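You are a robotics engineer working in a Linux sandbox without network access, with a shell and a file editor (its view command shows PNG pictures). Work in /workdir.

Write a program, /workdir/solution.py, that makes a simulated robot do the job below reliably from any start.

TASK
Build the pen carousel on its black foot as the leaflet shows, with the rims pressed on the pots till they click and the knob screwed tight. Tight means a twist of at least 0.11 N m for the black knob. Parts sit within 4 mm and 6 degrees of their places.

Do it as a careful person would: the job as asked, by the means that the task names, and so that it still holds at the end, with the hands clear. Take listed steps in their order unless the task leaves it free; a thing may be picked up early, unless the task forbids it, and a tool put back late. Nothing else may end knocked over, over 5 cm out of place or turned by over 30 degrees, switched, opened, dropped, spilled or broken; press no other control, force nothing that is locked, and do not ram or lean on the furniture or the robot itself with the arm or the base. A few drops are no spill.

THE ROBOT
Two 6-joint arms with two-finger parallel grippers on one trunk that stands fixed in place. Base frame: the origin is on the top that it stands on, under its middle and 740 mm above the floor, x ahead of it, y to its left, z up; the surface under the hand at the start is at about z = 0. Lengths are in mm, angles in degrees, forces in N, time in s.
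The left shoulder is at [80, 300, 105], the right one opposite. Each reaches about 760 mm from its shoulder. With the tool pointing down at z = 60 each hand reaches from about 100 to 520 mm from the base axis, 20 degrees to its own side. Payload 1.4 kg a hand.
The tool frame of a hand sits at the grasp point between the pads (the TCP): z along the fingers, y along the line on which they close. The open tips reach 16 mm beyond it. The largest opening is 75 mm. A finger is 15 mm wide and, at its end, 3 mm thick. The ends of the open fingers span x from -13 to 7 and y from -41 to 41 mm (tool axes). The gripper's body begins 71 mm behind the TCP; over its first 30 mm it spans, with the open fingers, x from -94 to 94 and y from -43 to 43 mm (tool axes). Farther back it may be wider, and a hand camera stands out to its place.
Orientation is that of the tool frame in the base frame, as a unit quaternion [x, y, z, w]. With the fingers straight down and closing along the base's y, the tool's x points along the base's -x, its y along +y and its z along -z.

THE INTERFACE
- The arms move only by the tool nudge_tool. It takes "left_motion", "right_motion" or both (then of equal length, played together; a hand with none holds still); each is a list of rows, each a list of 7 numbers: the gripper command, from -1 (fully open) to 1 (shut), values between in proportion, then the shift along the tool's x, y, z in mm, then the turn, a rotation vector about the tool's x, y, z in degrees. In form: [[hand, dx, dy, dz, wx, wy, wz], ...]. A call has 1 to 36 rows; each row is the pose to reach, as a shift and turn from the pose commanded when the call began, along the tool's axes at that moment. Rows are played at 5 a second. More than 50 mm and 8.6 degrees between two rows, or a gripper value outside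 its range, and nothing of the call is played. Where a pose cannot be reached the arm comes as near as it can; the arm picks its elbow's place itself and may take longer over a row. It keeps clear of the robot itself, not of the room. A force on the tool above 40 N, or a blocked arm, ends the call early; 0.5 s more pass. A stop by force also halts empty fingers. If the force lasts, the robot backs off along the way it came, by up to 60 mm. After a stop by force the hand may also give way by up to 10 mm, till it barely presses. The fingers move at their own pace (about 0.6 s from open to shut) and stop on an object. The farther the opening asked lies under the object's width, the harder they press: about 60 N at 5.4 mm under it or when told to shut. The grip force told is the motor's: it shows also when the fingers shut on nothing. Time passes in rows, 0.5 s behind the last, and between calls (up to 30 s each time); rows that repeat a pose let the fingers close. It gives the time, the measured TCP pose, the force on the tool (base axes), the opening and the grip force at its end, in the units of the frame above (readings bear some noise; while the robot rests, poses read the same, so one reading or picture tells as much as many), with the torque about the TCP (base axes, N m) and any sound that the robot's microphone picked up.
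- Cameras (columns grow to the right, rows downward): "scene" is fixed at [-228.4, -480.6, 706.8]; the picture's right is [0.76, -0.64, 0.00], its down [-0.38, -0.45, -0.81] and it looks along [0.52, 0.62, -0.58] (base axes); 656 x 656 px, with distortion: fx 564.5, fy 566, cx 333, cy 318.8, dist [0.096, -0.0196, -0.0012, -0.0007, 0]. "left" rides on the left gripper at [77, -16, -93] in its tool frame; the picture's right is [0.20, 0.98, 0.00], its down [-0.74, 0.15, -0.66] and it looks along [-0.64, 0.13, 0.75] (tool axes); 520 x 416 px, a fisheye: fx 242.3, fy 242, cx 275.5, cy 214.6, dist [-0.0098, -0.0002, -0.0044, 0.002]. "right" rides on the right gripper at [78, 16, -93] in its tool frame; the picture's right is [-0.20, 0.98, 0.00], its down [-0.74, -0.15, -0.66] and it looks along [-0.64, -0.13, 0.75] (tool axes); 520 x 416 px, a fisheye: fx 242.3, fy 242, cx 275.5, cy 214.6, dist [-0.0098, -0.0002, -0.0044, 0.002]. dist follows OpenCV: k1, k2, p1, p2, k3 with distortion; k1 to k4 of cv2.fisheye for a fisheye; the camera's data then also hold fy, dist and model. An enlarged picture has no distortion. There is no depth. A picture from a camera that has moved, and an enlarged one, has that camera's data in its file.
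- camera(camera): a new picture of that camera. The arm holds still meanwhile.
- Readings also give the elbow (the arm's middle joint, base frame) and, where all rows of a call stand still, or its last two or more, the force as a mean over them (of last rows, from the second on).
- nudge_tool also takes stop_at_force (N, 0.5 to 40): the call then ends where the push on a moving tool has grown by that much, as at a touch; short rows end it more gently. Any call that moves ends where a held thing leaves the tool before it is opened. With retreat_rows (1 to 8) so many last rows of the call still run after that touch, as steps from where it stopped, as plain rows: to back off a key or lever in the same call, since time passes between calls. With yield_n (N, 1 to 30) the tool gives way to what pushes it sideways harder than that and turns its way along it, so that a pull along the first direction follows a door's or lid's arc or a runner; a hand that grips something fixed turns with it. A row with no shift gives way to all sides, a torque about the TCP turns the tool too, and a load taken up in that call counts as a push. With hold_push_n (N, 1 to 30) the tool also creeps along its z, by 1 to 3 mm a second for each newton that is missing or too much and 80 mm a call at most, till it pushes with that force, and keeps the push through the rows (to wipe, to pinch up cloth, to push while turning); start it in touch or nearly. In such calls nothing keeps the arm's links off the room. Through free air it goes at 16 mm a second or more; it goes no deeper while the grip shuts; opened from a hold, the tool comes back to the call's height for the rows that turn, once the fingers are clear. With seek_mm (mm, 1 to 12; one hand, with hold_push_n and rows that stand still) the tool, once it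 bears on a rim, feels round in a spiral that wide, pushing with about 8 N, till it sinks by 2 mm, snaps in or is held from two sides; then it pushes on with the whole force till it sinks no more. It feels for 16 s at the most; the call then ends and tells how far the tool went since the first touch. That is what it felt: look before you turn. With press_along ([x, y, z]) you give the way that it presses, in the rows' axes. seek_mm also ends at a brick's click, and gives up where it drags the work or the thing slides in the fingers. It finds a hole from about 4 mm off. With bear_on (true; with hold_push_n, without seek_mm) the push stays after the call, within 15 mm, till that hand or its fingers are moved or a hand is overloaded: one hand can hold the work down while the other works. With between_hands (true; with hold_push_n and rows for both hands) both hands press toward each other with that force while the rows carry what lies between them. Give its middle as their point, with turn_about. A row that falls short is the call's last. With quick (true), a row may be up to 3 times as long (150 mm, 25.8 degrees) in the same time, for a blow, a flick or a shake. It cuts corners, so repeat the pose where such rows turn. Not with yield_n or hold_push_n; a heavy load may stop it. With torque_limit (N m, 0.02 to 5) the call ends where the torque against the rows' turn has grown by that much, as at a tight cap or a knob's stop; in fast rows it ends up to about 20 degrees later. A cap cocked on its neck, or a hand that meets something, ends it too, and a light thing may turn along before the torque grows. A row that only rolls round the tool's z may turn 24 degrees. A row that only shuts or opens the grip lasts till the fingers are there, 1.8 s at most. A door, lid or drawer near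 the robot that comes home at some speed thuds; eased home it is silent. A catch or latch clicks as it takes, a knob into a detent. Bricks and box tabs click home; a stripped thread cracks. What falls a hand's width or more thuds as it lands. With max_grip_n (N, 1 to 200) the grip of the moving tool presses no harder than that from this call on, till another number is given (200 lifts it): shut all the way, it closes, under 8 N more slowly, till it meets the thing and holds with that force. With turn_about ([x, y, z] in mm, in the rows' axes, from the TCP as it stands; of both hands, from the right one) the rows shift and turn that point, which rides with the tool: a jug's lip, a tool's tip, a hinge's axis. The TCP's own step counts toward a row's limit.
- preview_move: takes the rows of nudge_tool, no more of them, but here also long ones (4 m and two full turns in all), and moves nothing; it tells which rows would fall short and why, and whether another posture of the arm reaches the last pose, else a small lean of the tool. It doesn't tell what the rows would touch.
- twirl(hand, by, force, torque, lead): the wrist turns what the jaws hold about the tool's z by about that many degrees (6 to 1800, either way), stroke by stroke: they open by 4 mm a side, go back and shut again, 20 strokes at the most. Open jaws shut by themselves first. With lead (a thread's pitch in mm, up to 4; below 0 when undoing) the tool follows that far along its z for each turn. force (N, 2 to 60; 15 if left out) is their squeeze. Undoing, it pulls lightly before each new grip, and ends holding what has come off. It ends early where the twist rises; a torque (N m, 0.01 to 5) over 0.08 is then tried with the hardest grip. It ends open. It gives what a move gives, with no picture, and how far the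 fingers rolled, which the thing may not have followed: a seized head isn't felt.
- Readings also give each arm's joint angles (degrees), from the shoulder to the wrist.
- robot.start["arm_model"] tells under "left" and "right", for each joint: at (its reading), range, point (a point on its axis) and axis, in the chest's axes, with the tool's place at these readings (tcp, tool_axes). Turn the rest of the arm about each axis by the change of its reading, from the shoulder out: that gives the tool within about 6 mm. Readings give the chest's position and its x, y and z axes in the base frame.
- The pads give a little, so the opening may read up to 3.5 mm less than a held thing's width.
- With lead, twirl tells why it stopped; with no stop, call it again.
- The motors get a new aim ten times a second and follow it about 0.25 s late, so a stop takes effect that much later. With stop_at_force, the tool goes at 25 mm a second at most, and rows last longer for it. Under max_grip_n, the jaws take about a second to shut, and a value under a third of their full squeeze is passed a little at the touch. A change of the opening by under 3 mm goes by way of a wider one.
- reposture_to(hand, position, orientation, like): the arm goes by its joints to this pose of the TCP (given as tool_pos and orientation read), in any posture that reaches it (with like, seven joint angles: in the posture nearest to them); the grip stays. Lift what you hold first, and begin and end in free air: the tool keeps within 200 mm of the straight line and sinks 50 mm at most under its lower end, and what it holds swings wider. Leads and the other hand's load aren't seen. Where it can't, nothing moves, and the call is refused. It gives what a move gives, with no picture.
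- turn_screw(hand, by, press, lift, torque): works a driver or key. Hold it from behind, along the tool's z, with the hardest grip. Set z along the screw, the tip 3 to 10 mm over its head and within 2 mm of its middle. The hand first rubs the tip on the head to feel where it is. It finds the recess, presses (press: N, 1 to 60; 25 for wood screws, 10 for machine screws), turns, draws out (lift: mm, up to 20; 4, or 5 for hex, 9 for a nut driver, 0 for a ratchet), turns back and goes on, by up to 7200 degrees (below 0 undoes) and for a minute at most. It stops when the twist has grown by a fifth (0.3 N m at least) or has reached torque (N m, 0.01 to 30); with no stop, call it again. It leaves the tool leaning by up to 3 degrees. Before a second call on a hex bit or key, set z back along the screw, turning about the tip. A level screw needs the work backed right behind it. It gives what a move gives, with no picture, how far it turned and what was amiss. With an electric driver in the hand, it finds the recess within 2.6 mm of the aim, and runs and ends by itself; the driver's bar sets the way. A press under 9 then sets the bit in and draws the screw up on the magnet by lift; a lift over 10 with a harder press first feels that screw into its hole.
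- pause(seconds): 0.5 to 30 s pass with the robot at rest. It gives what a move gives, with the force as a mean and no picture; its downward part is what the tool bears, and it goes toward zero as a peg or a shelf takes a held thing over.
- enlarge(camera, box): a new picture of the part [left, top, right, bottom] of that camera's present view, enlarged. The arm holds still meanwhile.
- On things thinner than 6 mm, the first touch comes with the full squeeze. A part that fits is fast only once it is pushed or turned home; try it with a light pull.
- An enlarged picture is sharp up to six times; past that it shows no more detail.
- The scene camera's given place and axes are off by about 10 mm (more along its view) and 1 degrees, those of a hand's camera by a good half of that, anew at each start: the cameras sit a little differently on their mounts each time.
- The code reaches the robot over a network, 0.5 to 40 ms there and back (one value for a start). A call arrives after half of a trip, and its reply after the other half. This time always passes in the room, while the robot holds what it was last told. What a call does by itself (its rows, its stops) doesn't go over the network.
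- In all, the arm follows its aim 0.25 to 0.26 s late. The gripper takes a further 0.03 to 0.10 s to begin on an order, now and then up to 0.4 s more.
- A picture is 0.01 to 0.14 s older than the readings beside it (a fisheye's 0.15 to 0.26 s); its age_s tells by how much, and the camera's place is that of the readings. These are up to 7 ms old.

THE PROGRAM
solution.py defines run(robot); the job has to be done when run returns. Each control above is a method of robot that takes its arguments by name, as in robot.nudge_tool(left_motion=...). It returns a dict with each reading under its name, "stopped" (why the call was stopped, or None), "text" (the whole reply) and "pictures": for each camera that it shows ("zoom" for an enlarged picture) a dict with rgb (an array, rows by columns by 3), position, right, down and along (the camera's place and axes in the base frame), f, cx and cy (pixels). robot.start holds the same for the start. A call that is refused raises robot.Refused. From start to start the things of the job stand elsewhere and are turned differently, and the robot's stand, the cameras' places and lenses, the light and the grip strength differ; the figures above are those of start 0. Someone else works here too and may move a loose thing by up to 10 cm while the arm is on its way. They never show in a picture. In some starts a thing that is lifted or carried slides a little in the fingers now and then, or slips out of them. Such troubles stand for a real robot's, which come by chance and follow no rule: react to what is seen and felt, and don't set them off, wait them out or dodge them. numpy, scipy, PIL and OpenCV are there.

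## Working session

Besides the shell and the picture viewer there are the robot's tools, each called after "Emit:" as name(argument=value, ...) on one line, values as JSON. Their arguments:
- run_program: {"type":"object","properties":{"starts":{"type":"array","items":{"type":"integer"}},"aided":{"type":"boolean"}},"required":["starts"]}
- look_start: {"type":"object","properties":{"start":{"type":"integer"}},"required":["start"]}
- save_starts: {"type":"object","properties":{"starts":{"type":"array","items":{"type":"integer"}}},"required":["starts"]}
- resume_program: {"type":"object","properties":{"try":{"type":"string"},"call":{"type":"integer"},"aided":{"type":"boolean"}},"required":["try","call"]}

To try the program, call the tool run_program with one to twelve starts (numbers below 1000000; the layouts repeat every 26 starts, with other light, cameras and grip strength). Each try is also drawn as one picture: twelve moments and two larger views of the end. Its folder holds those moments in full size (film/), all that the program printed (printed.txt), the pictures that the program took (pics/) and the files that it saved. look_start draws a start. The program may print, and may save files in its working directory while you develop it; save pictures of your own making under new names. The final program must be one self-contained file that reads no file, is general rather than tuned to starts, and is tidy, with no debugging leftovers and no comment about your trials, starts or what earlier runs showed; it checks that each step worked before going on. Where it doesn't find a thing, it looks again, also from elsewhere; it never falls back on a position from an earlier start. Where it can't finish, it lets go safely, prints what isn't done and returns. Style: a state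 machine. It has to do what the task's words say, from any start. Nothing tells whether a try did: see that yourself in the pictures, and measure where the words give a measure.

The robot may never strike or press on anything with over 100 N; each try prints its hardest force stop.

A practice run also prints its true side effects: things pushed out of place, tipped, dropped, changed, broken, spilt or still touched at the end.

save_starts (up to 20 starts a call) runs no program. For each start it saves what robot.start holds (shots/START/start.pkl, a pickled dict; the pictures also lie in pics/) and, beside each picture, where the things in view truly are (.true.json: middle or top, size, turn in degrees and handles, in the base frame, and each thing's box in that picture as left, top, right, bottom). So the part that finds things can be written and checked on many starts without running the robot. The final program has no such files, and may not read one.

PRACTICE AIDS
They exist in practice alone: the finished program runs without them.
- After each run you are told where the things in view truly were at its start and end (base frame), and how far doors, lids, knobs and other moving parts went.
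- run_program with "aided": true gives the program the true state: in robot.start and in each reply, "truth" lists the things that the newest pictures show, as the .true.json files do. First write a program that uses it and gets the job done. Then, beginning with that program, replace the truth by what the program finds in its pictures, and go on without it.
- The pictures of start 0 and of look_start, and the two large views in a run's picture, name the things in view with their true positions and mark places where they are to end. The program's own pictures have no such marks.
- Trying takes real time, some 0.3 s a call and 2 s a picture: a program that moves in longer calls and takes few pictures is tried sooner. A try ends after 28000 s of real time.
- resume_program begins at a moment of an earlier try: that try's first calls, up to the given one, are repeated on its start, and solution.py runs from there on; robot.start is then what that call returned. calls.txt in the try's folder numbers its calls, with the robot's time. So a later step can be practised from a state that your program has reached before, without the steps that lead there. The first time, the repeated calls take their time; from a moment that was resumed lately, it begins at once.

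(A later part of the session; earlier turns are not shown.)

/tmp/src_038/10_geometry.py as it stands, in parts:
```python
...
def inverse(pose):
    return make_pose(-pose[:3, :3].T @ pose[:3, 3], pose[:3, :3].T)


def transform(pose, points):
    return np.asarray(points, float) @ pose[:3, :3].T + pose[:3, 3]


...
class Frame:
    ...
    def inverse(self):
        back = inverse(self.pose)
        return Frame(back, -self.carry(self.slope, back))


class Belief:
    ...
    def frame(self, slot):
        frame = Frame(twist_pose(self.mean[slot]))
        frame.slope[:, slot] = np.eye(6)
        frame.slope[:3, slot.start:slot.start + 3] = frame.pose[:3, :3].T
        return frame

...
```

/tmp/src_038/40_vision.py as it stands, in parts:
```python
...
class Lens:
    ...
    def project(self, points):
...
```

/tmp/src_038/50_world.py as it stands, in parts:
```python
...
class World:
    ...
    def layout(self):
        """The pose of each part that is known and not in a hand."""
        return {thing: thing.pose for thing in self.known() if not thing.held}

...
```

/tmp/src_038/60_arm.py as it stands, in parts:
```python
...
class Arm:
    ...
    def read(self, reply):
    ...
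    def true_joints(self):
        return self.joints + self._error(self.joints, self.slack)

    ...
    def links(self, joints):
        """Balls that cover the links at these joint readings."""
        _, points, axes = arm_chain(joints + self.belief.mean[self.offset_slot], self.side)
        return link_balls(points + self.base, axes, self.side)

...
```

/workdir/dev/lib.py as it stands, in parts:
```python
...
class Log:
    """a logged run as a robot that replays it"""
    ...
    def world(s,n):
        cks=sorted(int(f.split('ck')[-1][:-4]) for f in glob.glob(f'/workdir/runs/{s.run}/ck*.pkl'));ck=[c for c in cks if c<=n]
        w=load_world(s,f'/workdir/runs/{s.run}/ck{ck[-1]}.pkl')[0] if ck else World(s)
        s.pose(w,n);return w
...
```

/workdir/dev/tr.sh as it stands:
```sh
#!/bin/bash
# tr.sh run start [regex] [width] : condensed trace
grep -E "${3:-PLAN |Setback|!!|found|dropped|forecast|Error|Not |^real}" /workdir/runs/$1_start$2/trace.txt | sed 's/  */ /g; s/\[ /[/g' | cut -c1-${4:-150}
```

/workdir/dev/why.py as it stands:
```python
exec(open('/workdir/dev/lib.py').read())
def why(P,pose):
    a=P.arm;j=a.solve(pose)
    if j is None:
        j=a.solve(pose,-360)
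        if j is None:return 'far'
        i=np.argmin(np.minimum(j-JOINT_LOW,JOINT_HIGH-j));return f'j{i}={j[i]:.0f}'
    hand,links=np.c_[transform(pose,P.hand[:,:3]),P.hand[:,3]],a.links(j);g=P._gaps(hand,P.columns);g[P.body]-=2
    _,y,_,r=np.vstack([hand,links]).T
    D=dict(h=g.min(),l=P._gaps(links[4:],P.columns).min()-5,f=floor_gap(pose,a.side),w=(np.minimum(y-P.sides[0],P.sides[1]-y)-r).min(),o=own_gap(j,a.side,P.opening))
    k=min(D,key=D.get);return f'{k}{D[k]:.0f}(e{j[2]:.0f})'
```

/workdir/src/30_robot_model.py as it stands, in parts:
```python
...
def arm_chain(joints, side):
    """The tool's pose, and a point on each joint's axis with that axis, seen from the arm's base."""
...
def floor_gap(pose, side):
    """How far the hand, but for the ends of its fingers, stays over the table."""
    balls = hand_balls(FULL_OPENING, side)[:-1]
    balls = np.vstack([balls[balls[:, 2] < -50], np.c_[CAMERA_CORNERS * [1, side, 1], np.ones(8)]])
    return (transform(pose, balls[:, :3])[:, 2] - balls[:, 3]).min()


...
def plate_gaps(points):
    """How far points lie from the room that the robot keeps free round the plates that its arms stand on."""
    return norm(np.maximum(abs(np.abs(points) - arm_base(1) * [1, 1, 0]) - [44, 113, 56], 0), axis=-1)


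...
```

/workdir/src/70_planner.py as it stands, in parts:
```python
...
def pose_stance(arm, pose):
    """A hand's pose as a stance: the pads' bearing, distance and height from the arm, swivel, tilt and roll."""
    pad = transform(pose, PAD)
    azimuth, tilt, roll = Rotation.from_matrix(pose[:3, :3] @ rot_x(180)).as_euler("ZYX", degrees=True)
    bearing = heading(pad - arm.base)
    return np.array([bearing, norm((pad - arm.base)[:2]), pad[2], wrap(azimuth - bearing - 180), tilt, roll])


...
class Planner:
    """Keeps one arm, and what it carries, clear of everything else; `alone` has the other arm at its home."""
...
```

Emit:
run_program(starts=[26,27,29,30,32,36,41,21], aided=true)

```text
start 26: the program ran to its end; ended at 330 s after 203 calls; force stops 0; side effects: none; picture: runs/040_start26/film.png
truly, at the start (base frame, mm): blue bearing ring middle [442.0, 318.0, 6.0], turned -170.0 degrees; wooden turntable middle [310.0, 420.0, 19.0], turned -90.0 degrees; long silver sleeve middle [439.0, 423.0, 31.0], turned -17.0 degrees; red clip dish middle [123.0, 133.0, 8.0], turned 106.0 degrees; brass collar middle [462.0, 267.0, 13.0], turned -63.0 degrees; small pen pot middle [235.0, -54.0, 43.0], turned -7.0 degrees; small pen pot middle [314.0, 85.0, 43.0], turned -82.0 degrees; small pen pot middle [416.0, 164.0, 43.0], turned -150.0 degrees; black knob middle [184.0, 291.0, 13.0], turned -152.0 degrees; black pot rim middle [143.0, 21.0, 6.0], turned -146.0 degrees; black pot rim middle [351.0, -3.0, 6.0], turned 98.0 degrees; black pot rim middle [455.0, 6.0, 6.0], turned 81.0 degrees; yellow foam core middle [365.0, -190.0, 7.0], turned -90.0 degrees; carousel foot middle [300.0, 220.0, 84.0], turned -90.0 degrees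; white sole plate middle [445.0, -190.0, 9.0], turned -90.0 degrees; eraser shell middle [285.0, -190.0, 10.0], turned -90.0 degrees
truly, at the end (base frame, mm): blue bearing ring middle [442.0, 318.0, 6.0], turned -170.0 degrees; wooden turntable middle [310.0, 420.0, 19.0], turned -90.0 degrees; long silver sleeve middle [439.0, 423.0, 31.0], turned -17.0 degrees; red clip dish middle [225.0, 67.0, 8.0], turned -59.0 degrees; brass collar middle [462.0, 267.0, 13.0], turned -63.0 degrees; small pen pot middle [235.0, -54.0, 43.0], turned -7.0 degrees; small pen pot middle [314.0, 85.0, 43.0], turned -82.0 degrees; small pen pot middle [416.0, 164.0, 43.0], turned -150.0 degrees; black knob middle [184.0, 291.0, 13.0], turned -152.0 degrees; black pot rim middle [143.0, 21.0, 6.0], turned -146.0 degrees; black pot rim middle [333.0, -33.0, 12.0], turned 108.0 degrees; black pot rim middle [431.0, 14.0, 6.0], turned 80.0 degrees; grey felt pad middle [372.0, -81.0, 7.0], turned -90.0 degrees; grey felt pad middle [300.0, -83.0, 7.0], turned -90.0 degrees; leaflet middle [605.0, 188.0, 133.0], turned -90.0 degrees; white sole plate middle [445.0, -190.0, 9.0], turned -90.0 degrees
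#202 t=330 STATE PLAN
TEST result tries 2 missing [] fallen [] true [('rim', 13)]
real 556 cpu 77 calls 203 t 329.9

start 27: the program ran to its end; ended at 322 s after 207 calls; force stops 0; side effects: none; picture: runs/040_start27/film.png
truly, at the start (base frame, mm): blue bearing ring middle [433.0, 175.0, 6.0], turned 102.0 degrees; wooden turntable middle [254.0, 313.0, 19.0], turned -95.0 degrees; long silver sleeve middle [453.0, 111.0, 31.0], turned -111.0 degrees; red clip dish middle [451.0, 288.0, 8.0], turned -145.0 degrees; brass collar middle [245.0, -25.0, 13.0], turned -125.0 degrees; small pen pot middle [161.0, 86.0, 43.0], turned 41.0 degrees; small pen pot middle [381.0, -1.0, 43.0], turned 79.0 degrees; small pen pot middle [470.0, 16.0, 43.0], turned 69.0 degrees; black knob middle [332.0, -98.0, 13.0], turned 86.0 degrees; black pot rim middle [131.0, -134.0, 6.0], turned 172.0 degrees; black pot rim middle [221.0, -101.0, 6.0], turned -72.0 degrees; black pot rim middle [474.0, -154.0, 6.0], turned 2.0 degrees; yellow foam core middle [365.0, -290.0, 7.0], turned -90.0 degrees; white sole plate middle [445.0, -290.0, 9.0], turned -90.0 degrees; grey felt pad middle [380.0, -182.0, 7.0], turned -90.0 degrees; eraser shell middle [285.0, -290.0, 10.0], turned -90.0 degrees
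truly, at the end (base frame, mm): blue bearing ring middle [433.0, 175.0, 6.0], turned 102.0 degrees; wooden turntable middle [254.0, 313.0, 19.0], turned -95.0 degrees; long silver sleeve middle [453.0, 111.0, 31.0], turned -111.0 degrees; red clip dish middle [407.0, -166.0, 18.0], turned -132.0 degrees; brass collar middle [245.0, -25.0, 13.0], turned -125.0 degrees; small pen pot middle [161.0, 86.0, 43.0], turned 41.0 degrees; small pen pot middle [381.0, -1.0, 43.0], turned 79.0 degrees; small pen pot middle [470.0, 16.0, 43.0], turned 69.0 degrees; black pot rim middle [131.0, -133.0, 6.0], turned 173.0 degrees; black pot rim middle [286.0, -49.0, 6.0], turned -97.0 degrees; black pot rim middle [474.0, -154.0, 6.0], turned 2.0 degrees; round magnet middle [210.0, -220.0, 6.0], turned 90.0 degrees; round magnet middle [210.0, -275.0, 6.0], turned 90.0 degrees; grey felt pad middle [301.0, -182.0, 7.0], turned -86.0 degrees; round magnet middle [210.0, -330.0, 6.0], turned 90.0 degrees; eraser shell middle [285.0, -290.0, 10.0], turned -90.0 degrees
      [206] right+ rim seen 1.00 sup 0.81 col 0.78 sur 1.8 tw [ 0.3  0.5  0.6 -0.2  0.3  0. ] 
TEST result tries 1 missing [] fallen [] true [('dish', 27)]
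real 602 cpu 70 calls 207 t 320.4

start 29: the program ran to its end; ended at 384 s after 228 calls; force stops 0; side effects: none; picture: runs/040_start29/film.png
truly, at the start (base frame, mm): blue bearing ring middle [186.0, 131.0, 6.0], turned -103.0 degrees; wooden turntable middle [373.0, 414.0, 19.0], turned 168.0 degrees; long silver sleeve middle [475.0, 20.0, 31.0], turned 85.0 degrees; red clip dish middle [457.0, 196.0, 8.0], turned -162.0 degrees; brass collar middle [228.0, 323.0, 13.0], turned -177.0 degrees; small pen pot middle [294.0, 109.0, 43.0], turned -168.0 degrees; small pen pot middle [460.0, 109.0, 43.0], turned 144.0 degrees; black knob middle [139.0, 189.0, 13.0], turned 150.0 degrees; black pot rim middle [277.0, -7.0, 6.0], turned 91.0 degrees; black pot rim middle [74.0, 122.0, 6.0], turned -179.0 degrees; black pot rim middle [368.0, 22.0, 6.0], turned -105.0 degrees; carousel foot middle [300.0, 220.0, 84.0], turned -90.0 degrees; yellow foam core middle [365.0, -190.0, 7.0], turned -90.0 degrees; white sole plate middle [445.0, -190.0, 9.0], turned -90.0 degrees; eraser shell middle [285.0, -190.0, 10.0], turned -90.0 degrees; leaflet middle [619.0, 240.0, 133.0], turned -90.0 degrees
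truly, at the end (base frame, mm): blue bearing ring middle [186.0, 131.0, 6.0], turned -103.0 degrees; wooden turntable middle [373.0, 414.0, 19.0], turned 168.0 degrees; long silver sleeve middle [475.0, 20.0, 31.0], turned 85.0 degrees; red clip dish middle [435.0, 246.0, 8.0], turned -136.0 degrees; brass collar middle [228.0, 323.0, 13.0], turned -177.0 degrees; small pen pot middle [158.0, 423.0, 43.0], turned -4.0 degrees; small pen pot middle [294.0, 109.0, 43.0], turned -168.0 degrees; small pen pot middle [460.0, 109.0, 43.0], turned 144.0 degrees; black knob middle [139.0, 189.0, 13.0], turned 150.0 degrees; black pot rim middle [286.0, -5.0, 6.0], turned -60.0 degrees; black pot rim middle [74.0, 122.0, 6.0], turned -179.0 degrees; black pot rim middle [368.0, 22.0, 6.0], turned -99.0 degrees; grey felt pad middle [299.0, -80.0, 7.0], turned -87.0 degrees; grey felt pad middle [385.0, -81.0, 7.0], turned -90.0 degrees; round magnet middle [210.0, -120.0, 6.0], turned 90.0 degrees; round magnet middle [210.0, -175.0, 6.0], turned 90.0 degrees
#227 t=383 STATE PLAN
TEST result tries 2 missing [] fallen [] true []
real 649 cpu 74 calls 228 t 383.3

start 30: the program ran to its end; ended at 423 s after 299 calls; force stops 0; side effects: none; picture: runs/040_start30/film.png
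truly, at the start (base frame, mm): blue bearing ring middle [342.0, 377.0, 6.0], turned 126.0 degrees; wooden turntable middle [637.0, 470.0, 19.0], turned 136.0 degrees; long silver sleeve middle [601.0, 339.0, 31.0], turned -126.0 degrees; red clip dish middle [566.0, 172.0, 8.0], turned 0.0 degrees; brass collar middle [383.0, 350.0, 13.0], turned 140.0 degrees; small pen pot middle [388.0, 245.0, 43.0], turned -68.0 degrees; small pen pot middle [451.0, 194.0, 43.0], turned 57.0 degrees; small pen pot middle [498.0, 113.0, 43.0], turned 67.0 degrees; black knob middle [394.0, 120.0, 13.0], turned 103.0 degrees; black pot rim middle [235.0, 337.0, 6.0], turned -132.0 degrees; black pot rim middle [436.0, 422.0, 6.0], turned 82.0 degrees; black pot rim middle [455.0, -18.0, 6.0], turned 175.0 degrees; carousel foot middle [509.0, 297.0, 84.0], turned -135.0 degrees; leaflet middle [343.0, -336.0, 133.0], turned -135.0 degrees; grey felt pad middle [296.0, 83.0, 7.0], turned -135.0 degrees; round magnet middle [205.0, 120.0, 6.0], turned 45.0 degrees
truly, at the end (base frame, mm): blue bearing ring middle [342.0, 377.0, 6.0], turned 126.0 degrees; wooden turntable middle [637.0, 470.0, 19.0], turned 136.0 degrees; long silver sleeve middle [601.0, 339.0, 31.0], turned -126.0 degrees; red clip dish middle [397.0, 55.0, 8.0], turned -45.0 degrees; brass collar middle [383.0, 350.0, 13.0], turned 140.0 degrees; small pen pot middle [388.0, 245.0, 43.0], turned -68.0 degrees; small pen pot middle [451.0, 194.0, 43.0], turned 57.0 degrees; small pen pot middle [498.0, 113.0, 43.0], turned 67.0 degrees; black knob middle [394.0, 120.0, 13.0], turned 103.0 degrees; black pot rim middle [302.0, 148.0, 6.0], turned 155.0 degrees; black pot rim middle [239.0, 286.0, 6.0],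 turned 172.0 degrees; black pot rim middle [455.0, -18.0, 6.0], turned 175.0 degrees; leaflet middle [343.0, -336.0, 133.0], turned -135.0 degrees; round magnet middle [207.0, 119.0, 6.0], turned 44.0 degrees; grey felt pad middle [294.0, 87.0, 7.0], turned -134.0 degrees; round magnet middle [166.0, 81.0, 6.0], turned 45.0 degrees
#298 t=423 STATE PLAN
TEST result tries 3 missing [] fallen [] true []
real 714 cpu 73 calls 299 t 423.1

start 32: the program ran to its end; ended at 425 s after 294 calls; force stops 0; side effects: none; picture: runs/040_start32/film.png
truly, at the start (base frame, mm): blue bearing ring middle [135.0, 179.0, 6.0], turned -88.0 degrees; wooden turntable middle [335.0, 302.0, 19.0], turned -90.0 degrees; long silver sleeve middle [164.0, 284.0, 31.0], turned -84.0 degrees; red clip dish middle [413.0, 153.0, 8.0], turned 85.0 degrees; brass collar middle [238.0, -14.0, 13.0], turned -81.0 degrees; small pen pot middle [175.0, 63.0, 43.0], turned 48.0 degrees; small pen pot middle [331.0, -11.0, 43.0], turned 11.0 degrees; small pen pot middle [463.0, 67.0, 43.0], turned 155.0 degrees; black knob middle [180.0, -42.0, 13.0], turned 83.0 degrees; black pot rim middle [206.0, -116.0, 6.0], turned 65.0 degrees; black pot rim middle [358.0, -95.0, 6.0], turned 106.0 degrees; black pot rim middle [508.0, -162.0, 6.0], turned -4.0 degrees; yellow foam core middle [365.0, -290.0, 7.0], turned -90.0 degrees; white sole plate middle [445.0, -290.0, 9.0], turned -90.0 degrees; grey felt pad middle [380.0, -182.0, 7.0], turned -90.0 degrees; eraser shell middle [285.0, -290.0, 10.0], turned -90.0 degrees
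truly, at the end (base frame, mm): blue bearing ring middle [135.0, 179.0, 6.0], turned -88.0 degrees; wooden turntable middle [335.0, 302.0, 19.0], turned -90.0 degrees; long silver sleeve middle [164.0, 284.0, 31.0], turned -84.0 degrees; red clip dish middle [283.0, -126.0, 8.0], turned 83.0 degrees; brass collar middle [238.0, -14.0, 13.0], turned -81.0 degrees; small pen pot middle [175.0, 63.0, 43.0], turned 48.0 degrees; small pen pot middle [331.0, -11.0, 43.0], turned 11.0 degrees; small pen pot middle [463.0, 67.0, 43.0], turned 155.0 degrees; black knob middle [180.0, -42.0, 13.0], turned 83.0 degrees; black pot rim middle [206.0, -116.0, 6.0], turned 65.0 degrees; black pot rim middle [369.0, -136.0, 14.0], turned 90.0 degrees; black pot rim middle [453.0, -71.0, 6.0], turned 25.0 degrees; grey felt pad middle [371.0, -169.0, 7.0], turned -95.0 degrees; grey felt pad middle [296.0, -181.0, 7.0], turned -90.0 degrees; yellow foam core middle [365.0, -290.0, 7.0], turned -90.0 degrees; white sole plate middle [445.0, -290.0, 9.0], turned -90.0 degrees
#293 t=424 STATE PLAN
TEST result tries 5 missing [] fallen [] true [('rim', 16)]
real 737 cpu 108 calls 294 t 424.1

start 36: the program ran to its end; ended at 352 s after 219 calls; force stops 0; side effects: none; picture: runs/040_start36/film.png
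truly, at the start (base frame, mm): blue bearing ring middle [324.0, 382.0, 6.0], turned -121.0 degrees; wooden turntable middle [631.0, 446.0, 19.0], turned -138.0 degrees; long silver sleeve middle [683.0, 326.0, 31.0], turned 9.0 degrees; red clip dish middle [559.0, 185.0, 8.0], turned -138.0 degrees; brass collar middle [737.0, 363.0, 13.0], turned 130.0 degrees; small pen pot middle [394.0, 428.0, 43.0], turned 67.0 degrees; small pen pot middle [334.0, 261.0, 43.0], turned 46.0 degrees; small pen pot middle [400.0, 198.0, 43.0], turned 132.0 degrees; black knob middle [499.0, 80.0, 13.0], turned 127.0 degrees; black pot rim middle [216.0, 334.0, 6.0], turned 123.0 degrees; black pot rim middle [416.0, 60.0, 6.0], turned 47.0 degrees; black pot rim middle [481.0, 155.0, 6.0], turned -143.0 degrees; carousel foot middle [509.0, 297.0, 84.0], turned -135.0 degrees; leaflet middle [343.0, -336.0, 133.0], turned -135.0 degrees; grey felt pad middle [296.0, 83.0, 7.0], turned -135.0 degrees; grey felt pad middle [352.0, 27.0, 7.0], turned -135.0 degrees
truly, at the end (base frame, mm): blue bearing ring middle [324.0, 382.0, 6.0], turned -121.0 degrees; wooden turntable middle [631.0, 446.0, 19.0], turned -138.0 degrees; long silver sleeve middle [683.0, 326.0, 31.0], turned 9.0 degrees; red clip dish middle [253.0, 146.0, 8.0], turned -135.0 degrees; brass collar middle [737.0, 363.0, 13.0], turned 130.0 degrees; small pen pot middle [394.0, 428.0, 43.0], turned 67.0 degrees; small pen pot middle [334.0, 261.0, 43.0], turned 46.0 degrees; small pen pot middle [400.0, 198.0, 43.0], turned 132.0 degrees; black knob middle [499.0, 80.0, 13.0], turned 127.0 degrees; black pot rim middle [207.0, 348.0, 6.0], turned 122.0 degrees; black pot rim middle [348.0, 110.0, 6.0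], turned 82.0 degrees; black pot rim middle [481.0, 155.0, 6.0], turned -143.0 degrees; leaflet middle [343.0, -336.0, 133.0], turned -135.0 degrees; round magnet middle [205.0, 120.0, 6.0], turned 45.0 degrees; round magnet middle [166.0, 81.0, 6.0], turned 45.0 degrees; white sole plate middle [322.0, -95.0, 9.0], turned -135.0 degrees
      [218] scene+ rim seen 0.79 sup 0.84 col 1.00 sur 2.3 tw [ 0.   0.  -0.1 -0.4  0.1 -0. ] 
TEST result tries 1 missing [] fallen [] true []
real 609 cpu 54 calls 219 t 350.8

start 41: the program ran to its end; ended at 408 s after 287 calls; force stops 0; side effects: none; picture: runs/040_start41/film.png
truly, at the start (base frame, mm): blue bearing ring middle [411.0, 173.0, 6.0], turned 76.0 degrees; wooden turntable middle [285.0, 409.0, 19.0], turned -90.0 degrees; long silver sleeve middle [420.0, 87.0, 31.0], turned 166.0 degrees; red clip dish middle [398.0, 267.0, 8.0], turned 52.0 degrees; small pen pot middle [125.0, 176.0, 43.0], turned -124.0 degrees; small pen pot middle [243.0, 118.0, 43.0], turned 178.0 degrees; small pen pot middle [122.0, -20.0, 43.0], turned 172.0 degrees; black knob middle [152.0, 330.0, 13.0], turned -118.0 degrees; black pot rim middle [40.0, 107.0, 6.0], turned 89.0 degrees; black pot rim middle [140.0, 66.0, 6.0], turned 61.0 degrees; black pot rim middle [443.0, -33.0, 6.0], turned -176.0 degrees; white sole plate middle [395.0, -190.0, 9.0], turned -90.0 degrees; yellow foam core middle [315.0, -190.0, 7.0], turned -90.0 degrees; leaflet middle [569.0, 240.0, 133.0], turned -90.0 degrees; leaflet middle [581.0, -345.0, 133.0], turned -90.0 degrees; carousel foot middle [250.0, 220.0, 84.0], turned -90.0 degrees
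truly, at the end (base frame, mm): blue bearing ring middle [411.0, 173.0, 6.0], turned 76.0 degrees; wooden turntable middle [285.0, 409.0, 19.0], turned -90.0 degrees; long silver sleeve middle [420.0, 87.0, 31.0], turned 166.0 degrees; red clip dish middle [276.0, -45.0, 8.0], turned 37.0 degrees; small pen pot middle [125.0, 176.0, 43.0], turned -124.0 degrees; small pen pot middle [243.0, 118.0, 43.0], turned 178.0 degrees; small pen pot middle [122.0, -20.0, 43.0], turned 172.0 degrees; black knob middle [152.0, 330.0, 13.0], turned -118.0 degrees; black pot rim middle [40.0, 107.0, 6.0], turned 89.0 degrees; black pot rim middle [337.0, 88.0, 6.0], turned 2.0 degrees; black pot rim middle [432.0, -35.0, 6.0], turned 164.0 degrees; grey felt pad middle [339.0, -76.0, 7.0], turned -90.0 degrees; grey felt pad middle [250.0, -89.0, 7.0], turned -105.0 degrees; carousel foot middle [250.0, 220.0, 84.0], turned -90.0 degrees; eraser shell middle [235.0, -190.0, 10.0], turned -90.0 degrees; round magnet middle [160.0, -230.0, 6.0], turned 90.0 degrees
#286 t=407 STATE PLAN
TEST result tries 2 missing [] fallen [] true []
real 706 cpu 137 calls 287 t 407.3

start 21: the program ran to its end; ended at 740 s after 561 calls; force stops 0; side effects: none; picture: runs/040_start21/film.png
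truly, at the start (base frame, mm): blue bearing ring middle [441.0, 410.0, 6.0], turned 137.0 degrees; wooden turntable middle [568.0, 514.0, 19.0], turned 144.0 degrees; long silver sleeve middle [692.0, 248.0, 31.0], turned 100.0 degrees; red clip dish middle [717.0, 342.0, 8.0], turned -55.0 degrees; brass collar middle [407.0, 219.0, 13.0], turned 132.0 degrees; small pen pot middle [386.0, 365.0, 43.0], turned 119.0 degrees; small pen pot middle [405.0, 87.0, 43.0], turned -136.0 degrees; small pen pot middle [435.0, 11.0, 43.0], turned -34.0 degrees; black knob middle [344.0, 198.0, 13.0], turned 148.0 degrees; black pot rim middle [261.0, 453.0, 6.0], turned -90.0 degrees; black pot rim middle [234.0, 196.0, 6.0], turned -75.0 degrees; black pot rim middle [515.0, 134.0, 6.0], turned -152.0 degrees; leaflet middle [343.0, -336.0, 133.0], turned -135.0 degrees; carousel foot middle [509.0, 297.0, 84.0], turned -135.0 degrees; white sole plate middle [322.0, -95.0, 9.0], turned -135.0 degrees; grey felt pad middle [296.0, 83.0, 7.0], turned -135.0 degrees
truly, at the end (base frame, mm): blue bearing ring middle [441.0, 410.0, 6.0], turned 137.0 degrees; wooden turntable middle [568.0, 514.0, 19.0], turned 144.0 degrees; long silver sleeve middle [692.0, 248.0, 31.0], turned 100.0 degrees; red clip dish middle [258.0, 118.0, 8.0], turned 31.0 degrees; brass collar middle [407.0, 219.0, 13.0], turned 132.0 degrees; small pen pot middle [386.0, 365.0, 43.0], turned 119.0 degrees; small pen pot middle [405.0, 87.0, 43.0], turned -136.0 degrees; small pen pot middle [435.0, 11.0, 43.0], turned -34.0 degrees; black knob middle [344.0, 198.0, 13.0], turned 148.0 degrees; black pot rim middle [248.0, 290.0, 6.0], turned -164.0 degrees; black pot rim middle [546.0, 177.0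, 12.0], turned -7.0 degrees; black pot rim middle [513.0, 132.0, 6.0], turned -151.0 degrees; round magnet middle [205.0, 120.0, 6.0], turned 45.0 degrees; leaflet middle [343.0, -336.0, 133.0], turned -135.0 degrees; grey felt pad middle [295.0, 83.0, 7.0], turned -134.0 degrees; round magnet middle [166.0, 82.0, 6.0], turned 45.0 degrees
#560 t=740 STATE PLAN
TEST result tries 2 missing [] fallen [] true [('rim', 12)]
real 1268 cpu 298 calls 561 t 739.7
```

```bash
cd /workdir && for s in 26 27 29 30 32 36 41 21; do echo == $s; dev/tr.sh 040 $s "PLAN |Setback|!!|TEST|Error" 140 | grep -v "let fall"| sed 's/ \[\] fallen \[\]//; s/\.[0-9]*//g'; done
```

```text
== 26
TEST result tries 1 missing true []
 #45 t=60 PLAN DROP rim [364 0 6 ] 0 -> [462 100 66 ] right -33 120 240 83 20
TEST dropped rim [480 133 6 ] [('rim', [428, 63, 6], 180)]
 #75 t=111 PLAN TUMBLE rim [441 66 6 ] 180 -> [335 -0 43] right 51 270 105 -65 12
TEST result tries 2 missing true [('rim', 13)]
 #98 t=149 PLAN DROP dish [134 136 7] 0 -> [235 74 70] left -33 150 165 83 21
TEST dropped dish [266 64 7 ] [('dish', [187, 81, 8], 180), ('rim', [333, -33, 12], 13)]
 #126 t=196 PLAN TUMBLE dish [197 83 7 ] 180 -> [234 24 70] left -33 60 90 83 17
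TEST result tries 2 missing true [('rim', 13)]
 #153 t=239 PLAN DROP rim [465 9 6] 0 -> [433 48 43] right 51 240 105 -65 21
TEST dropped rim [424 84 6 ] [('rim', [434, 4, 6], 180)]
 #181 t=288 PLAN TUMBLE rim [444 7 5 ] 180 -> [433 48 43] right 51 240 105 -65 15
TEST result tries 2 missing true [('rim', 13)]
== 27
TEST result tries 1 missing true []
 #46 t=61 PLAN DROP rim [220 -105 5] 0 -> [303 -34 43] left 51 90 15 -65 18
TEST dropped rim [339 -25 6 ] [('rim', [284, -47, 6], 180)]
 #79 t=113 PLAN TUMBLE rim [282 -51 6 ] 180 -> [300 -34 43] left 51 150 15 -65 12
TEST result tries 2 missing true []
 #102 t=155 PLAN DROP dish [452 282 7] 0 -> [399 -134 70] left -33 75 165 83 21
TEST dropped dish [431 -142 7 ] [('dish', [367, -121, 8], 180)]
 #129 t=201 PLAN TUMBLE dish [363 -125 7] 180 -> [399 -133 63] right 40 165 90 -76 15
TEST result tries 2 missing true [('dish', 27)]
 #155 t=240 PLAN DROP rim [127 -134 6] 0 -> [424 -82 66 ] right -33 225 225 83 20
Setback: the rim meets something on its way down
Setback: the rim meets something on its way down
Setback: the rim meets something on its way down
TEST dropped rim [130 -128 6 ] [('dish', [407, -166, 18], 27)]
TEST result tries 1 missing true [('dish', 27)]
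== 29
TEST result tries 1 missing true []
 #50 t=64 PLAN DROP rim [369 36 6 ] 0 -> [373 59 66 ] right -33 120 255 83 19
Setback: the rim meets something on its way down
Setback: the rim meets something on its way down
Setback: the rim meets something on its way down
TEST dropped rim [366 34 6 ] []
TEST result tries 1 missing true []
 #118 t=193 PLAN DROP dish [451 210 7 ] 0 -> [443 207 63] left 40 105 285 -76 19
TEST dropped dish [450 176 7 ] [('dish', [446, 212, 8], 180)]
 #150 t=246 PLAN TUMBLE dish [438 225 7 ] 180 -> [441 206 63] left 40 135 285 -76 12
TEST result tries 2 missing true []
 #174 t=287 PLAN DROP rim [271 2 5] 0 -> [266 30 43] left 51 135 15 -65 18
TEST dropped rim [301 41 6 ] [('rim', [236, 15, 6], 180)]
 #203 t=336 PLAN TUMBLE rim [231 23 4] 178 -> [267 30 51] right 46 240 120 -70 12
TEST result tries 2 missing true []
== 30
TEST result tries 1 missing true []
 #46 t=49 PLAN DROP rim [240 337 5] 0 -> [315 245 43] left 51 225 45 -65 18
TEST dropped rim [339 274 6 ] [('rim', [282, 219, 6], 180)]
 #77 t=100 PLAN TUMBLE rim [286 217 5] 180 -> [335 174 60] left 40 165 30 -76 12
TEST result tries 2 missing true []
 #102 t=147 PLAN DROP dish [570 172 7] 0 -> [287 298 63] left 40 135 60 -76 21
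 !! call 118 None ['the left forearm leant on something, up to 6 N']
TEST dropped dish [305 325 7 ] [('dish', [257, 243, 8], 180)]
 #171 t=196 PLAN TUMBLE dish [259 244 7] 180 -> [437 73 46] left 51 120 30 -65 12
TEST result tries 2 missing true []
 #192 t=228 PLAN DROP rim [438 424 6] 0 -> [287 223 60] left 40 180 285 -76 19
TEST dropped rim [295 186 6 ] [('rim', [269, 272, 6], 180)]
 #219 t=274 PLAN TUMBLE rim [270 273 6] 180 -> [262 323 60] left 40 195 60 -76 13
 !! call 238 None ['the left forearm leant on something, up to 19 N']
 !! call 239 None ['the left forearm leant on something, up to 15 N']
 !! call 240 None ['the left forearm leant on something, up to 15 N']
 !! call 241 None ['the left forearm leant on something, up to 15 N']
 !! call 242 None ['the left forearm leant on something, up to 14 N']
 !! call 243 None ['the left forearm leant on something, up to 14 N']
Setback: the rim meets something on its way down
 !! call 244 None ['the left forearm leant on something, up to 13 N']
 !! call 249 None ['the left forearm leant on something, up to 12 N']
 !! call 250 None ['the left forearm leant on something, up to 13 N']
 !! call 251 None ['the left forearm leant on something, up to 12 N']
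 !! call 252 None ['the left forearm leant on something, up to 12 N']
 !! call 253 None ['the left forearm leant on something, up to 12 N']
 !! call 254 None ['the left forearm leant on something, up to 11 N']
Setback: the rim meets something on its way down
 !! call 255 None ['the left forearm leant on something, up to 11 N']
 !! call 260 None ['the left forearm leant on something, up to 14 N']
 !! call 261 None ['the left forearm leant on something, up to 13 N']
 !! call 262 None ['the left forearm leant on something, up to 10 N']
 !! call 263 None ['the left forearm leant on something, up to 13 N']
 !! call 264 None ['the left forearm leant on something, up to 10 N']
 !! call 265 None ['the left forearm leant on something, up to 13 N']
Setback: the rim meets something on its way down
 !! call 266 None ['the left forearm leant on something, up to 9 N']
 #276 t=388 PLAN TUMBLE rim [272 274 6] 180 -> [261 323 60] left 40 135 60 -76 13
 !! call 294 None ['the left forearm leant on something, up to 7 N']
 !! call 295 None ['the left forearm leant on something, up to 13 N']
 !! call 296 None ['the left forearm leant on something, up to 8 N']
 !! call 297 None ['the left forearm leant on something, up to 5 N']
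TEST result tries 3 missing true []
== 32
TEST result tries 1 missing true []
 #54 t=70 PLAN DROP rim [504 -160 6] 0 -> [442 -31 51] right 46 195 105 -70 18
TEST dropped rim [431 3 6 ] [('rim', [457, -79, 6], 180)]
 #85 t=111 PLAN TUMBLE rim [451 -78 6 ] 180 -> [442 -29 60] right 40 225 105 -76 12
TEST result tries 2 missing true []
 #106 t=148 PLAN DROP dish [405 155 7] 0 -> [267 -79 63] right 40 240 105 -76 21
TEST dropped dish [258 -47 7 ] [('dish', [276, -97, 8], 180)]
 #137 t=206 PLAN TUMBLE dish [271 -98 7 ] 180 -> [267 -79 46] right 51 240 105 -65 12
TEST result tries 2 missing true []
 #158 t=242 PLAN DROP rim [353 -94 6] 0 -> [367 -104 51] right 46 240 90 -70 18
TEST dropped rim [368 -67 6 ] [('rim', [369, -152, 14], 163)]
 #219 t=314 PLAN TUMBLE rim [366 -149 13] 164 -> [365 -103 38] right 54 210 90 -62 11
Setback: the fingers have missed the rim
 #238 t=342 PLAN TUMBLE rim [350 -128 11] 165 -> [366 -104 43] right 51 210 90 -65 11
Setback: the fingers have missed the rim
 #257 t=367 PLAN TUMBLE rim [341 -110 5] 180 -> [366 -104 60] right 40 225 90 -76 12
Setback: the fingers don't get round the rim
 #270 t=387 PLAN TUMBLE rim [343 -111 5] 180 -> [366 -104 43] right 51 225 90 -65 13
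TEST result tries 5 missing true [('rim', 16)]
== 36
TEST result tries 1 missing true []
 #35 t=36 PLAN DROP rim [423 68 6] 0 -> [412 106 60] left 40 150 30 -76 18
TEST dropped rim [444 124 6 ] [('rim', [372, 82, 6], 180)]
 #64 t=83 PLAN TUMBLE rim [381 90 6 ] 180 -> [389 107 60] left 40 150 30 -76 12
Setback: the fingers don't get round the rim
 #79 t=110 PLAN TUMBLE rim [381 90 6] 180 -> [389 107 60] right 40 225 345 -76 12
TEST result tries 3 missing true []
 #106 t=154 PLAN DROP dish [565 194 7] 0 -> [264 280 46] left 51 210 300 -65 25
TEST dropped dish [279 250 7 ] [('dish', [243, 306, 8], 180)]
 #138 t=211 PLAN TUMBLE dish [246 311 7 ] 180 -> [314 180 63] left 40 135 30 -76 14
TEST result tries 2 missing true []
 #162 t=252 PLAN DROP rim [220 339 5] 0 -> [440 81 66 ] left -33 75 180 83 20
Setback: the rim meets something on its way down
Setback: the rim meets something on its way down
Setback: the rim meets something on its way down
TEST dropped rim [211 353 6 ] []
TEST result tries 1 missing true []
== 41
TEST result tries 1 missing true []
 #97 t=96 PLAN DROP rim [445 -40 6] 0 -> [307 16 43] right 51 210 120 -65 17
 !! call 113 stopped in row 5 (right hand): the held thing left the tool; the commanded pose is now the measured one ['stopped in row 5 (rig
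Setback: the rim has slipped out of the fingers
TEST result tries 1 missing true []
 #122 t=153 PLAN DROP dish [406 261 7 ] 0 -> [257 -8 46] right 51 240 120 -65 18
TEST dropped dish [241 20 7 ] [('dish', [281, -44, 8], 180)]
 #155 t=216 PLAN TUMBLE dish [284 -48 7] 180 -> [257 -8 46] right 51 225 120 -65 12
Setback: the dish isn't between the fingers
 #173 t=238 PLAN TUMBLE dish [284 -49 7] 180 -> [257 -8 46] right 51 225 120 -65 12
Setback: the dish is no longer where it was
 #188 t=253 PLAN TUMBLE dish [283 -50 7] 180 -> [256 -9 46] right 51 225 120 -65 12
Setback: the dish isn't between the fingers
 #206 t=270 PLAN TUMBLE dish [283 -50 7] 180 -> [256 -9 46] right 51 225 120 -65 12
TEST result tries 5 missing true []
 #228 t=303 PLAN DROP rim [144 62 5] 0 -> [331 40 60] left 40 135 255 -76 20
TEST dropped rim [322 7 6 ] [('rim', [339, 96, 6], 180)]
 #260 t=354 PLAN TUMBLE rim [344 89 5] 180 -> [330 40 51] left 46 75 255 -70 13
TEST result tries 2 missing true []
== 21
TEST result tries 1 missing true []
 #98 t=82 PLAN DROP rim [235 199 5] 0 -> [337 130 51] left 46 120 30 -70 18
TEST dropped rim [370 146 6 ] [('rim', [299, 100, 16], 159)]
 #130 t=150 PLAN TUMBLE rim [304 104 12 ] 160 -> [286 130 38] right 54 240 360 -62 11
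Setback: the rim isn't between the fingers
 #185 t=209 PLAN TUMBLE rim [301 103 15] 160 -> [310 129 38] right 54 240 360 -62 10
Setback: the rim isn't between the fingers
 #248 t=276 PLAN TUMBLE rim [301 105 14] 159 -> [310 129 38] right 54 240 360 -62 10
Setback: the rim isn't between the fingers
TEST result tries 4 missing ['rim'] fallen [] true [('rim', 159)]
 #359 t=435 PLAN DROP dish [719 352 7] 0 -> [260 254 46] left 51 165 45 -65 19
TEST dropped dish [282 278 7 ] [('dish', [217, 211, 8], 180), ('rim', [299, 100, 16], 159)]
 #456 t=542 PLAN TUMBLE rim [303 103 12] 159 -> [584 178 66 ] left -33 45 165 83 13
 #478 t=589 PLAN TUMBLE dish [217 213 7] 180 -> [309 127 46] right 51 255 360 -65 12
TEST result tries 3 missing true [('rim', 12)]
 #504 t=636 PLAN DROP rim [259 456 6] 0 -> [260 202 51] left 46 225 270 -70 19
TEST dropped rim [258 165 6 ] [('rim', [256, 247, 6], 180)]
 #535 t=692 PLAN TUMBLE rim [256 249 6] 179 -> [260 252 51] left 46 135 285 -70 13
TEST result tries 2 missing true [('rim', 12)]
```

```bash
cd /workdir && cat > /tmp/t4.py <<'EOF'
exec(open('/workdir/dev/why.py').read())
trace=lambda *a:0
def show(run,ns,arm):
    L=Log(run)
    for n in ns:
        w=L.world(n);a=w.arms[arm];P=Planner(w,a,a.opening,w.layout());l=a.links(a.joints)
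        _,pts,_=arm_chain(a.true_joints(),a.side)
        print(run,n,pose_stance(a,a.pose),a.joints,why(P,a.pose),'floor',round(floor_gap(a.pose,a.side)),'links z-r',np.round(l[8:,2]-l[8:,3]),'plate',np.round(plate_gaps(l[8:,:3])-l[8:,3]),(pts+a.base)[2:5].round().tolist())
show('040_start30',[117,118,119,237,238,239,294,295],0)
EOF
python3 /tmp/t4.py; grep -B12 -m1 "meets" runs/040_start27/trace.txt | cut -c1-150;grep -B9 -m1 "meets" runs/040_start29/trace.txt | cut -c1-150; grep -B9 -m1 "meets" runs/040_start36/trace.txt | cut -c1-150
```

```text
040_start30 117 [  -1.75  272.69  164.53 -119.09  -25.53    0.51] [ 25.81  -7.68 108.7   77.19 114.89 -89.3 ] h75(e109) floor 174 links z-r [369. 374. 375. 370. 365. 359. 352. 339. 305. 268.] plate [313. 318. 319. 317. 318. 320. 324. 326. 311. 300.] [[49.0, 305.0, 367.0], [275.0, 194.0, 378.0], [276.0, 193.0, 304.0]]
040_start30 118 [  -1.55  224.57   98.73 -116.69  -75.65   -2.05] [ 50.69  21.57 135.97  75.43 154.65 -28.91] f21(e136) floor 21 links z-r [315. 295. 270. 239. 209. 177. 144. 106.  62.  16.] plate [267. 251. 231. 208. 188. 169. 155. 142. 114.  96.] [[136.0, 206.0, 349.0], [229.0, 91.0, 145.0], [192.0, 138.0, 101.0]]
040_start30 119 [  -1.55  224.57   98.73 -116.69  -75.65   -2.05] [ 50.69  21.57 135.97  75.43 154.65 -28.91] f21(e136) floor 21 links z-r [315. 295. 270. 239. 209. 177. 144. 106.  62.  16.] plate [267. 251. 231. 208. 188. 169. 155. 142. 114.  96.] [[136.0, 206.0, 349.0], [229.0, 91.0, 145.0], [192.0, 138.0, 101.0]]
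040_start30 237 [   6.08  199.89   98.11 -127.52  -76.23    1.61] [ 51.76  17.69 144.51  73.51 154.02 -26.9 ] f19(e145) floor 19 links z-r [316. 295. 269. 237. 206. 172. 139. 100.  56.  11.] plate [265. 246. 223. 197. 172. 148. 129. 109.  77.  57.] [[124.0, 218.0, 355.0], [204.0, 117.0, 139.0], [166.0, 165.0, 97.0]]
040_start30 238 [   5.85  200.23   93.98 -129.64  -76.3     3.95] [ 51.86  19.   144.48  72.6  153.94 -27.11] f15(e144) floor 15 links z-r [313. 292. 265. 233. 202. 168. 134.  95.  51.   6.] plate [263. 244. 221. 194. 170. 146. 126. 106.  76.  58.] [[128.0, 214.0, 353.0], [204.0, 116.0, 134.0], [166.0, 165.0, 93.0]]
040_start30 239 [   5.68  200.81   94.03 -130.83  -76.33    5.19] [ 51.86  19.09 144.39  72.61 154.04 -27.41] f14(e144) floor 14 links z-r [313. 291. 265. 233. 201. 168. 134.  95.  51.   6.] plate [263. 244. 221. 194. 170. 146. 126. 107.  77.  58.] [[128.0, 213.0, 353.0], [204.0, 115.0, 134.0], [166.0, 164.0, 93.0]]
040_start30 294 [   4.87  201.44   90.48 -127.91  -76.21    2.89] [ 52.11  20.08 143.86  71.92 153.94 -27.21] f12(e144) floor 12 links z-r [311. 289. 262. 231. 199. 165. 131.  92.  48.   3.] plate [262. 243. 220. 193. 169. 145. 126. 107.  78.  60.] [[130.0, 209.0, 352.0], [205.0, 113.0, 131.0], [167.0, 162.0, 89.0]]
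040_start30 295 [   5.16  199.89   89.42 -126.58  -75.91    1.79] [ 52.14  20.1  143.88  71.9  153.35 -26.82] f11(e144) floor 11 links z-r [311. 289. 262. 230. 199. 165. 131.  92.  48.   3.] plate [261. 243. 220. 193. 169. 145. 126. 107.  78.  60.] [[130.0, 209.0, 352.0], [205.0, 113.0, 131.0], [167.0, 162.0, 89.0]]
      [166] right+ rim seen 0.99 sup 0.75 col 1.42 sur 2.6 tw [-0.2  0.6 -0.   2.7  0.3  0.1] 
      truth rim 138 -126 38 tilt 0 yaw 172 z 32 44 err -3.7 -1.0 -0.8 lean 2.5 
  #166 t=260 travel right [ 30.63 418.56 104.    14.37  83.    -0.  ] [45, 8]
#168 t=269 STATE LINE_UP
      [169] right+ rim seen 1.00 sup 0.75 col 1.60 sur 1.6 tw [-0.1 -0.1  0.1 -0.6  1.9  0.6] 
      [170] right foot seen 0.32 sup 0.61 col 1.00 sur 0.5 tw [-2.2 -0.3 -1.1 -0.2  0.3  0.2] 
      [170] right pot seen 0.73 sup 0.93 col 1.54 sur 1.6 tw [ 1.  -0.   0.2 -0.2 -0.2  0.1] 
      [170] right pot seen 1.00 sup 0.79 col 1.56 sur 2.1 tw [-0.2 -0.7 -0.8  0.   0.1 -0.1] 
      truth rim 428 -75 108 tilt 116 yaw 117 z 68 147 err -3.5 -6.4 -1.2 lean 115.7 
      truth rim 428 -75 108 tilt 116 yaw 117 z 68 147 err -3.5 -6.4 -1.2 lean 115.7 
#170 t=269 STATE INSERT
  #171 t=272 down 0 1.0 [ -4.55  -2.02 -12.44] [-0.5 -0.4  0.7]
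Setback: the rim meets something on its way down
      [71] right pot seen 0.51 sup 0.87 col 1.59 sur 1.0 tw [ 0.1  0.1 -0.8 -0.  -0.   0. ] 
      [71] right sleeve seen 0.93 sup 0.83 col 1.60 sur 0.7 tw [-0.2  0.3 -0.1 -0.   0.  -0. ] 
      truth rim 374 47 114 tilt 116 yaw -40 z 74 155 err -4.1 11.5 0.5 lean 115.5 
      truth rim 374 47 114 tilt 116 yaw -40 z 74 155 err -4.1 11.5 0.5 lean 115.5 
#71 t=106 STATE INSERT
  #72 t=109 down 0 1.0 [-1.99 -0.42 -5.24] [ 0.  -1.4  1.4]
  #73 t=111 down 1 1.0 [-1.27 -0.35 -5.57] [-1.4 -0.4  0.2]
  #75 t=118 down 2 1.0 [-0.8  -0.89 -5.42] [-0.5 -0.3  0.7]
  #77 t=125 down 3 1.0 [-1.25 -1.4  -5.46] [0.8 0.2 1.4]
Setback: the rim meets something on its way down
      [178] left rim seen 1.00 sup 0.88 col 1.60 sur 4.1 tw [-0.2 -1.  -0.2 -0.2  0.3 -0. ] 
      [178] left knob seen 1.00 sup 0.81 col 1.60 sur 0.3 tw [-0.1 -0.2 -0.2 -0.  -0.  -0. ] 
      [178] left sleeve seen 1.00 sup 0.79 col 1.60 sur 0.7 tw [ 0.4 -0.5  0.2  0.   0.  -0.1] 
      truth rim 433 76 106 tilt 116 yaw -69 z 65 146 err 7.3 7.3 -1.0 lean 111.7 
      truth rim 433 76 106 tilt 116 yaw -69 z 65 146 err 7.3 7.3 -1.0 lean 111.7 
#178 t=284 STATE INSERT
  #179 t=286 down 0 1.0 [ -3.05   0.2  -11.04] [-3.2  0.7  5.3]
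  #180 t=288 down 1 1.0 [ -2.67  -0.1  -10.91] [-2.   1.   5.9]
  #182 t=296 down 2 1.0 [ -2.96   2.97 -10.93] [-2.   1.   3.1]
Setback: the rim meets something on its way down
```

```bash
cd /workdir && ls runs/040_start30/film; ls runs/040_start30/pics | tail -30 | tr '\n' ' '; sed -n '236,244p;292,299p' runs/040_start30/calls.txt
```

```text
00_0s.png
01_23s.png
02_49s.png
03_74s.png
04_97s.png
05_131s.png
06_167s.png
07_202s.png
08_241s.png
09_305s.png
10_380s.png
11_423s.png
299_zoom.json 299_zoom.png 304_zoom.json 304_zoom.png 305_left.json 305_left.png 309_left.json 309_left.png 313_left.json 313_left.png 314_zoom.json 314_zoom.png 317_left.json 317_left.png 318_zoom.json 318_zoom.png 319_zoom.json 319_zoom.png 321_zoom.json 321_zoom.png 324_zoom.json 324_zoom.png 326_zoom.json 326_zoom.png 327_left.json 327_left.png 333_left.json 333_left.png 334_scene.json 334_scene.png 236 305.3 s enlarge
237 305.4 s camera
238 307.8 s nudge_tool
239 310.0 s nudge_tool
240 315.1 s nudge_tool
241 317.2 s nudge_tool
242 322.4 s nudge_tool
243 324.5 s nudge_tool
244 326.2 s nudge_tool
292 414.9 s enlarge
293 415.0 s camera
294 417.5 s nudge_tool
295 419.5 s nudge_tool
296 420.8 s nudge_tool
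297 423.1 s nudge_tool
298 423.1 s camera
299 423.4 s camera
```

View /workdir/runs/040_start30/film.png

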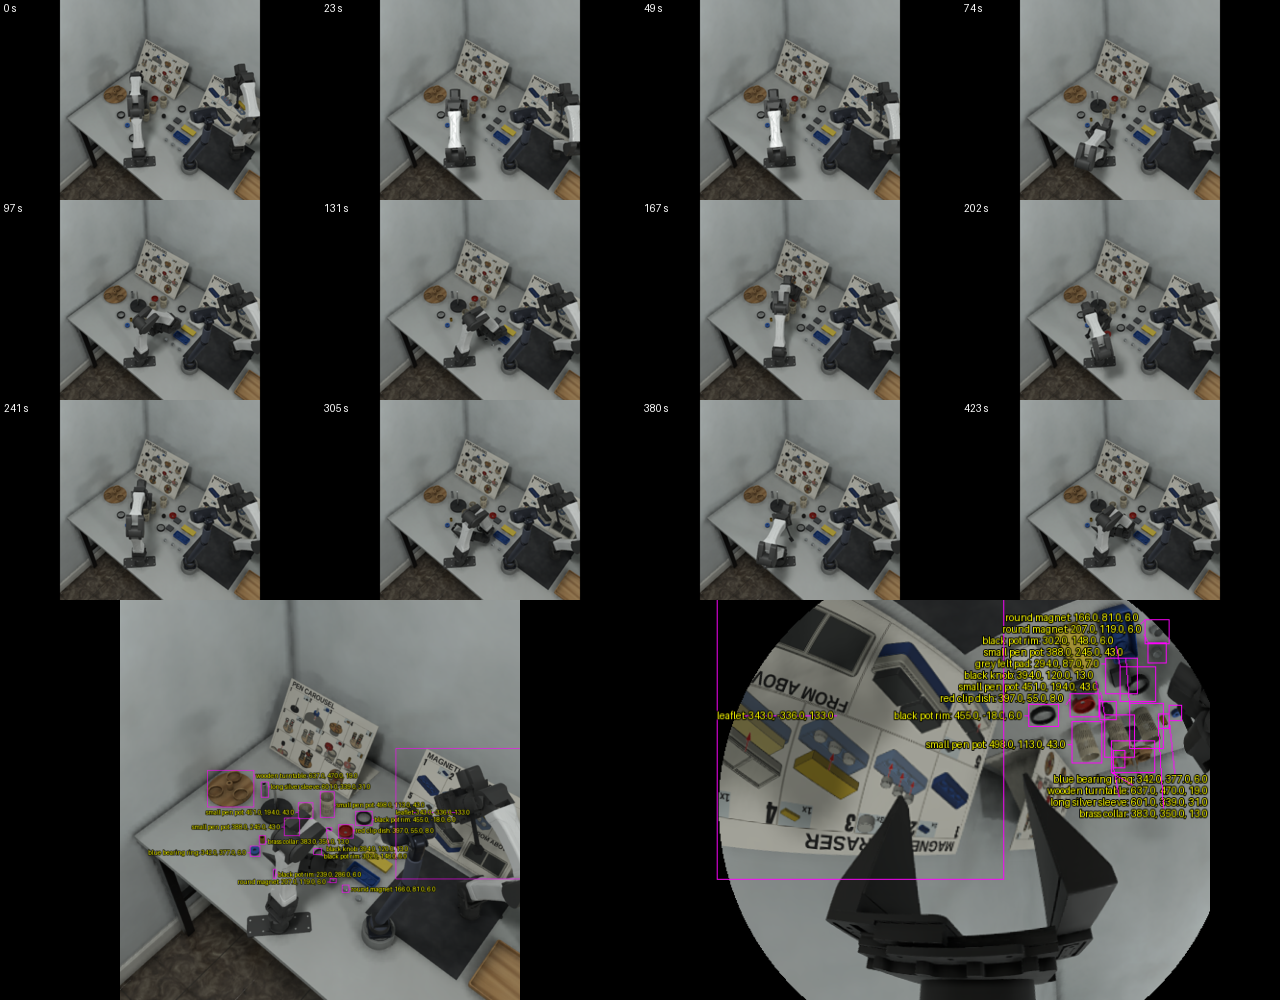

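```bash
cd /workdir && cat > /tmp/t5.py <<'EOF'
exec(open('/workdir/dev/why.py').read())
trace=lambda *a:0
L=Log('040_start30');w=L.world(237);a=w.arms[0]
im=cv2.imread('/workdir/runs/040_start30/film/09_305s.png');print(im.shape)
s=4;k=im.shape[0]/656
x0,y0=200,300
big=cv2.resize(im[int(y0*k):int((y0+240)*k),int(x0*k):int((x0+240)*k)],(960,960),interpolation=cv2.INTER_CUBIC)
big=np.clip(big*1.5,0,255).astype(np.uint8)
cam=inverse(w.scene.frame().pose)
for b in a.links(a.joints)[-4:]:
    p=transform(cam,b[:3]);u=(w.scene.lens.project(p)-[x0,y0])*s;r=b[3]*w.scene.lens.focal[0]/p[2]*s
    cv2.circle(big,tuple(int(v) for v in u),int(r),(0,255,0),1)
cv2.imwrite('/tmp/m.png',big)
EOF
python3 /tmp/t5.py
```

```text
(400, 640, 3)
```

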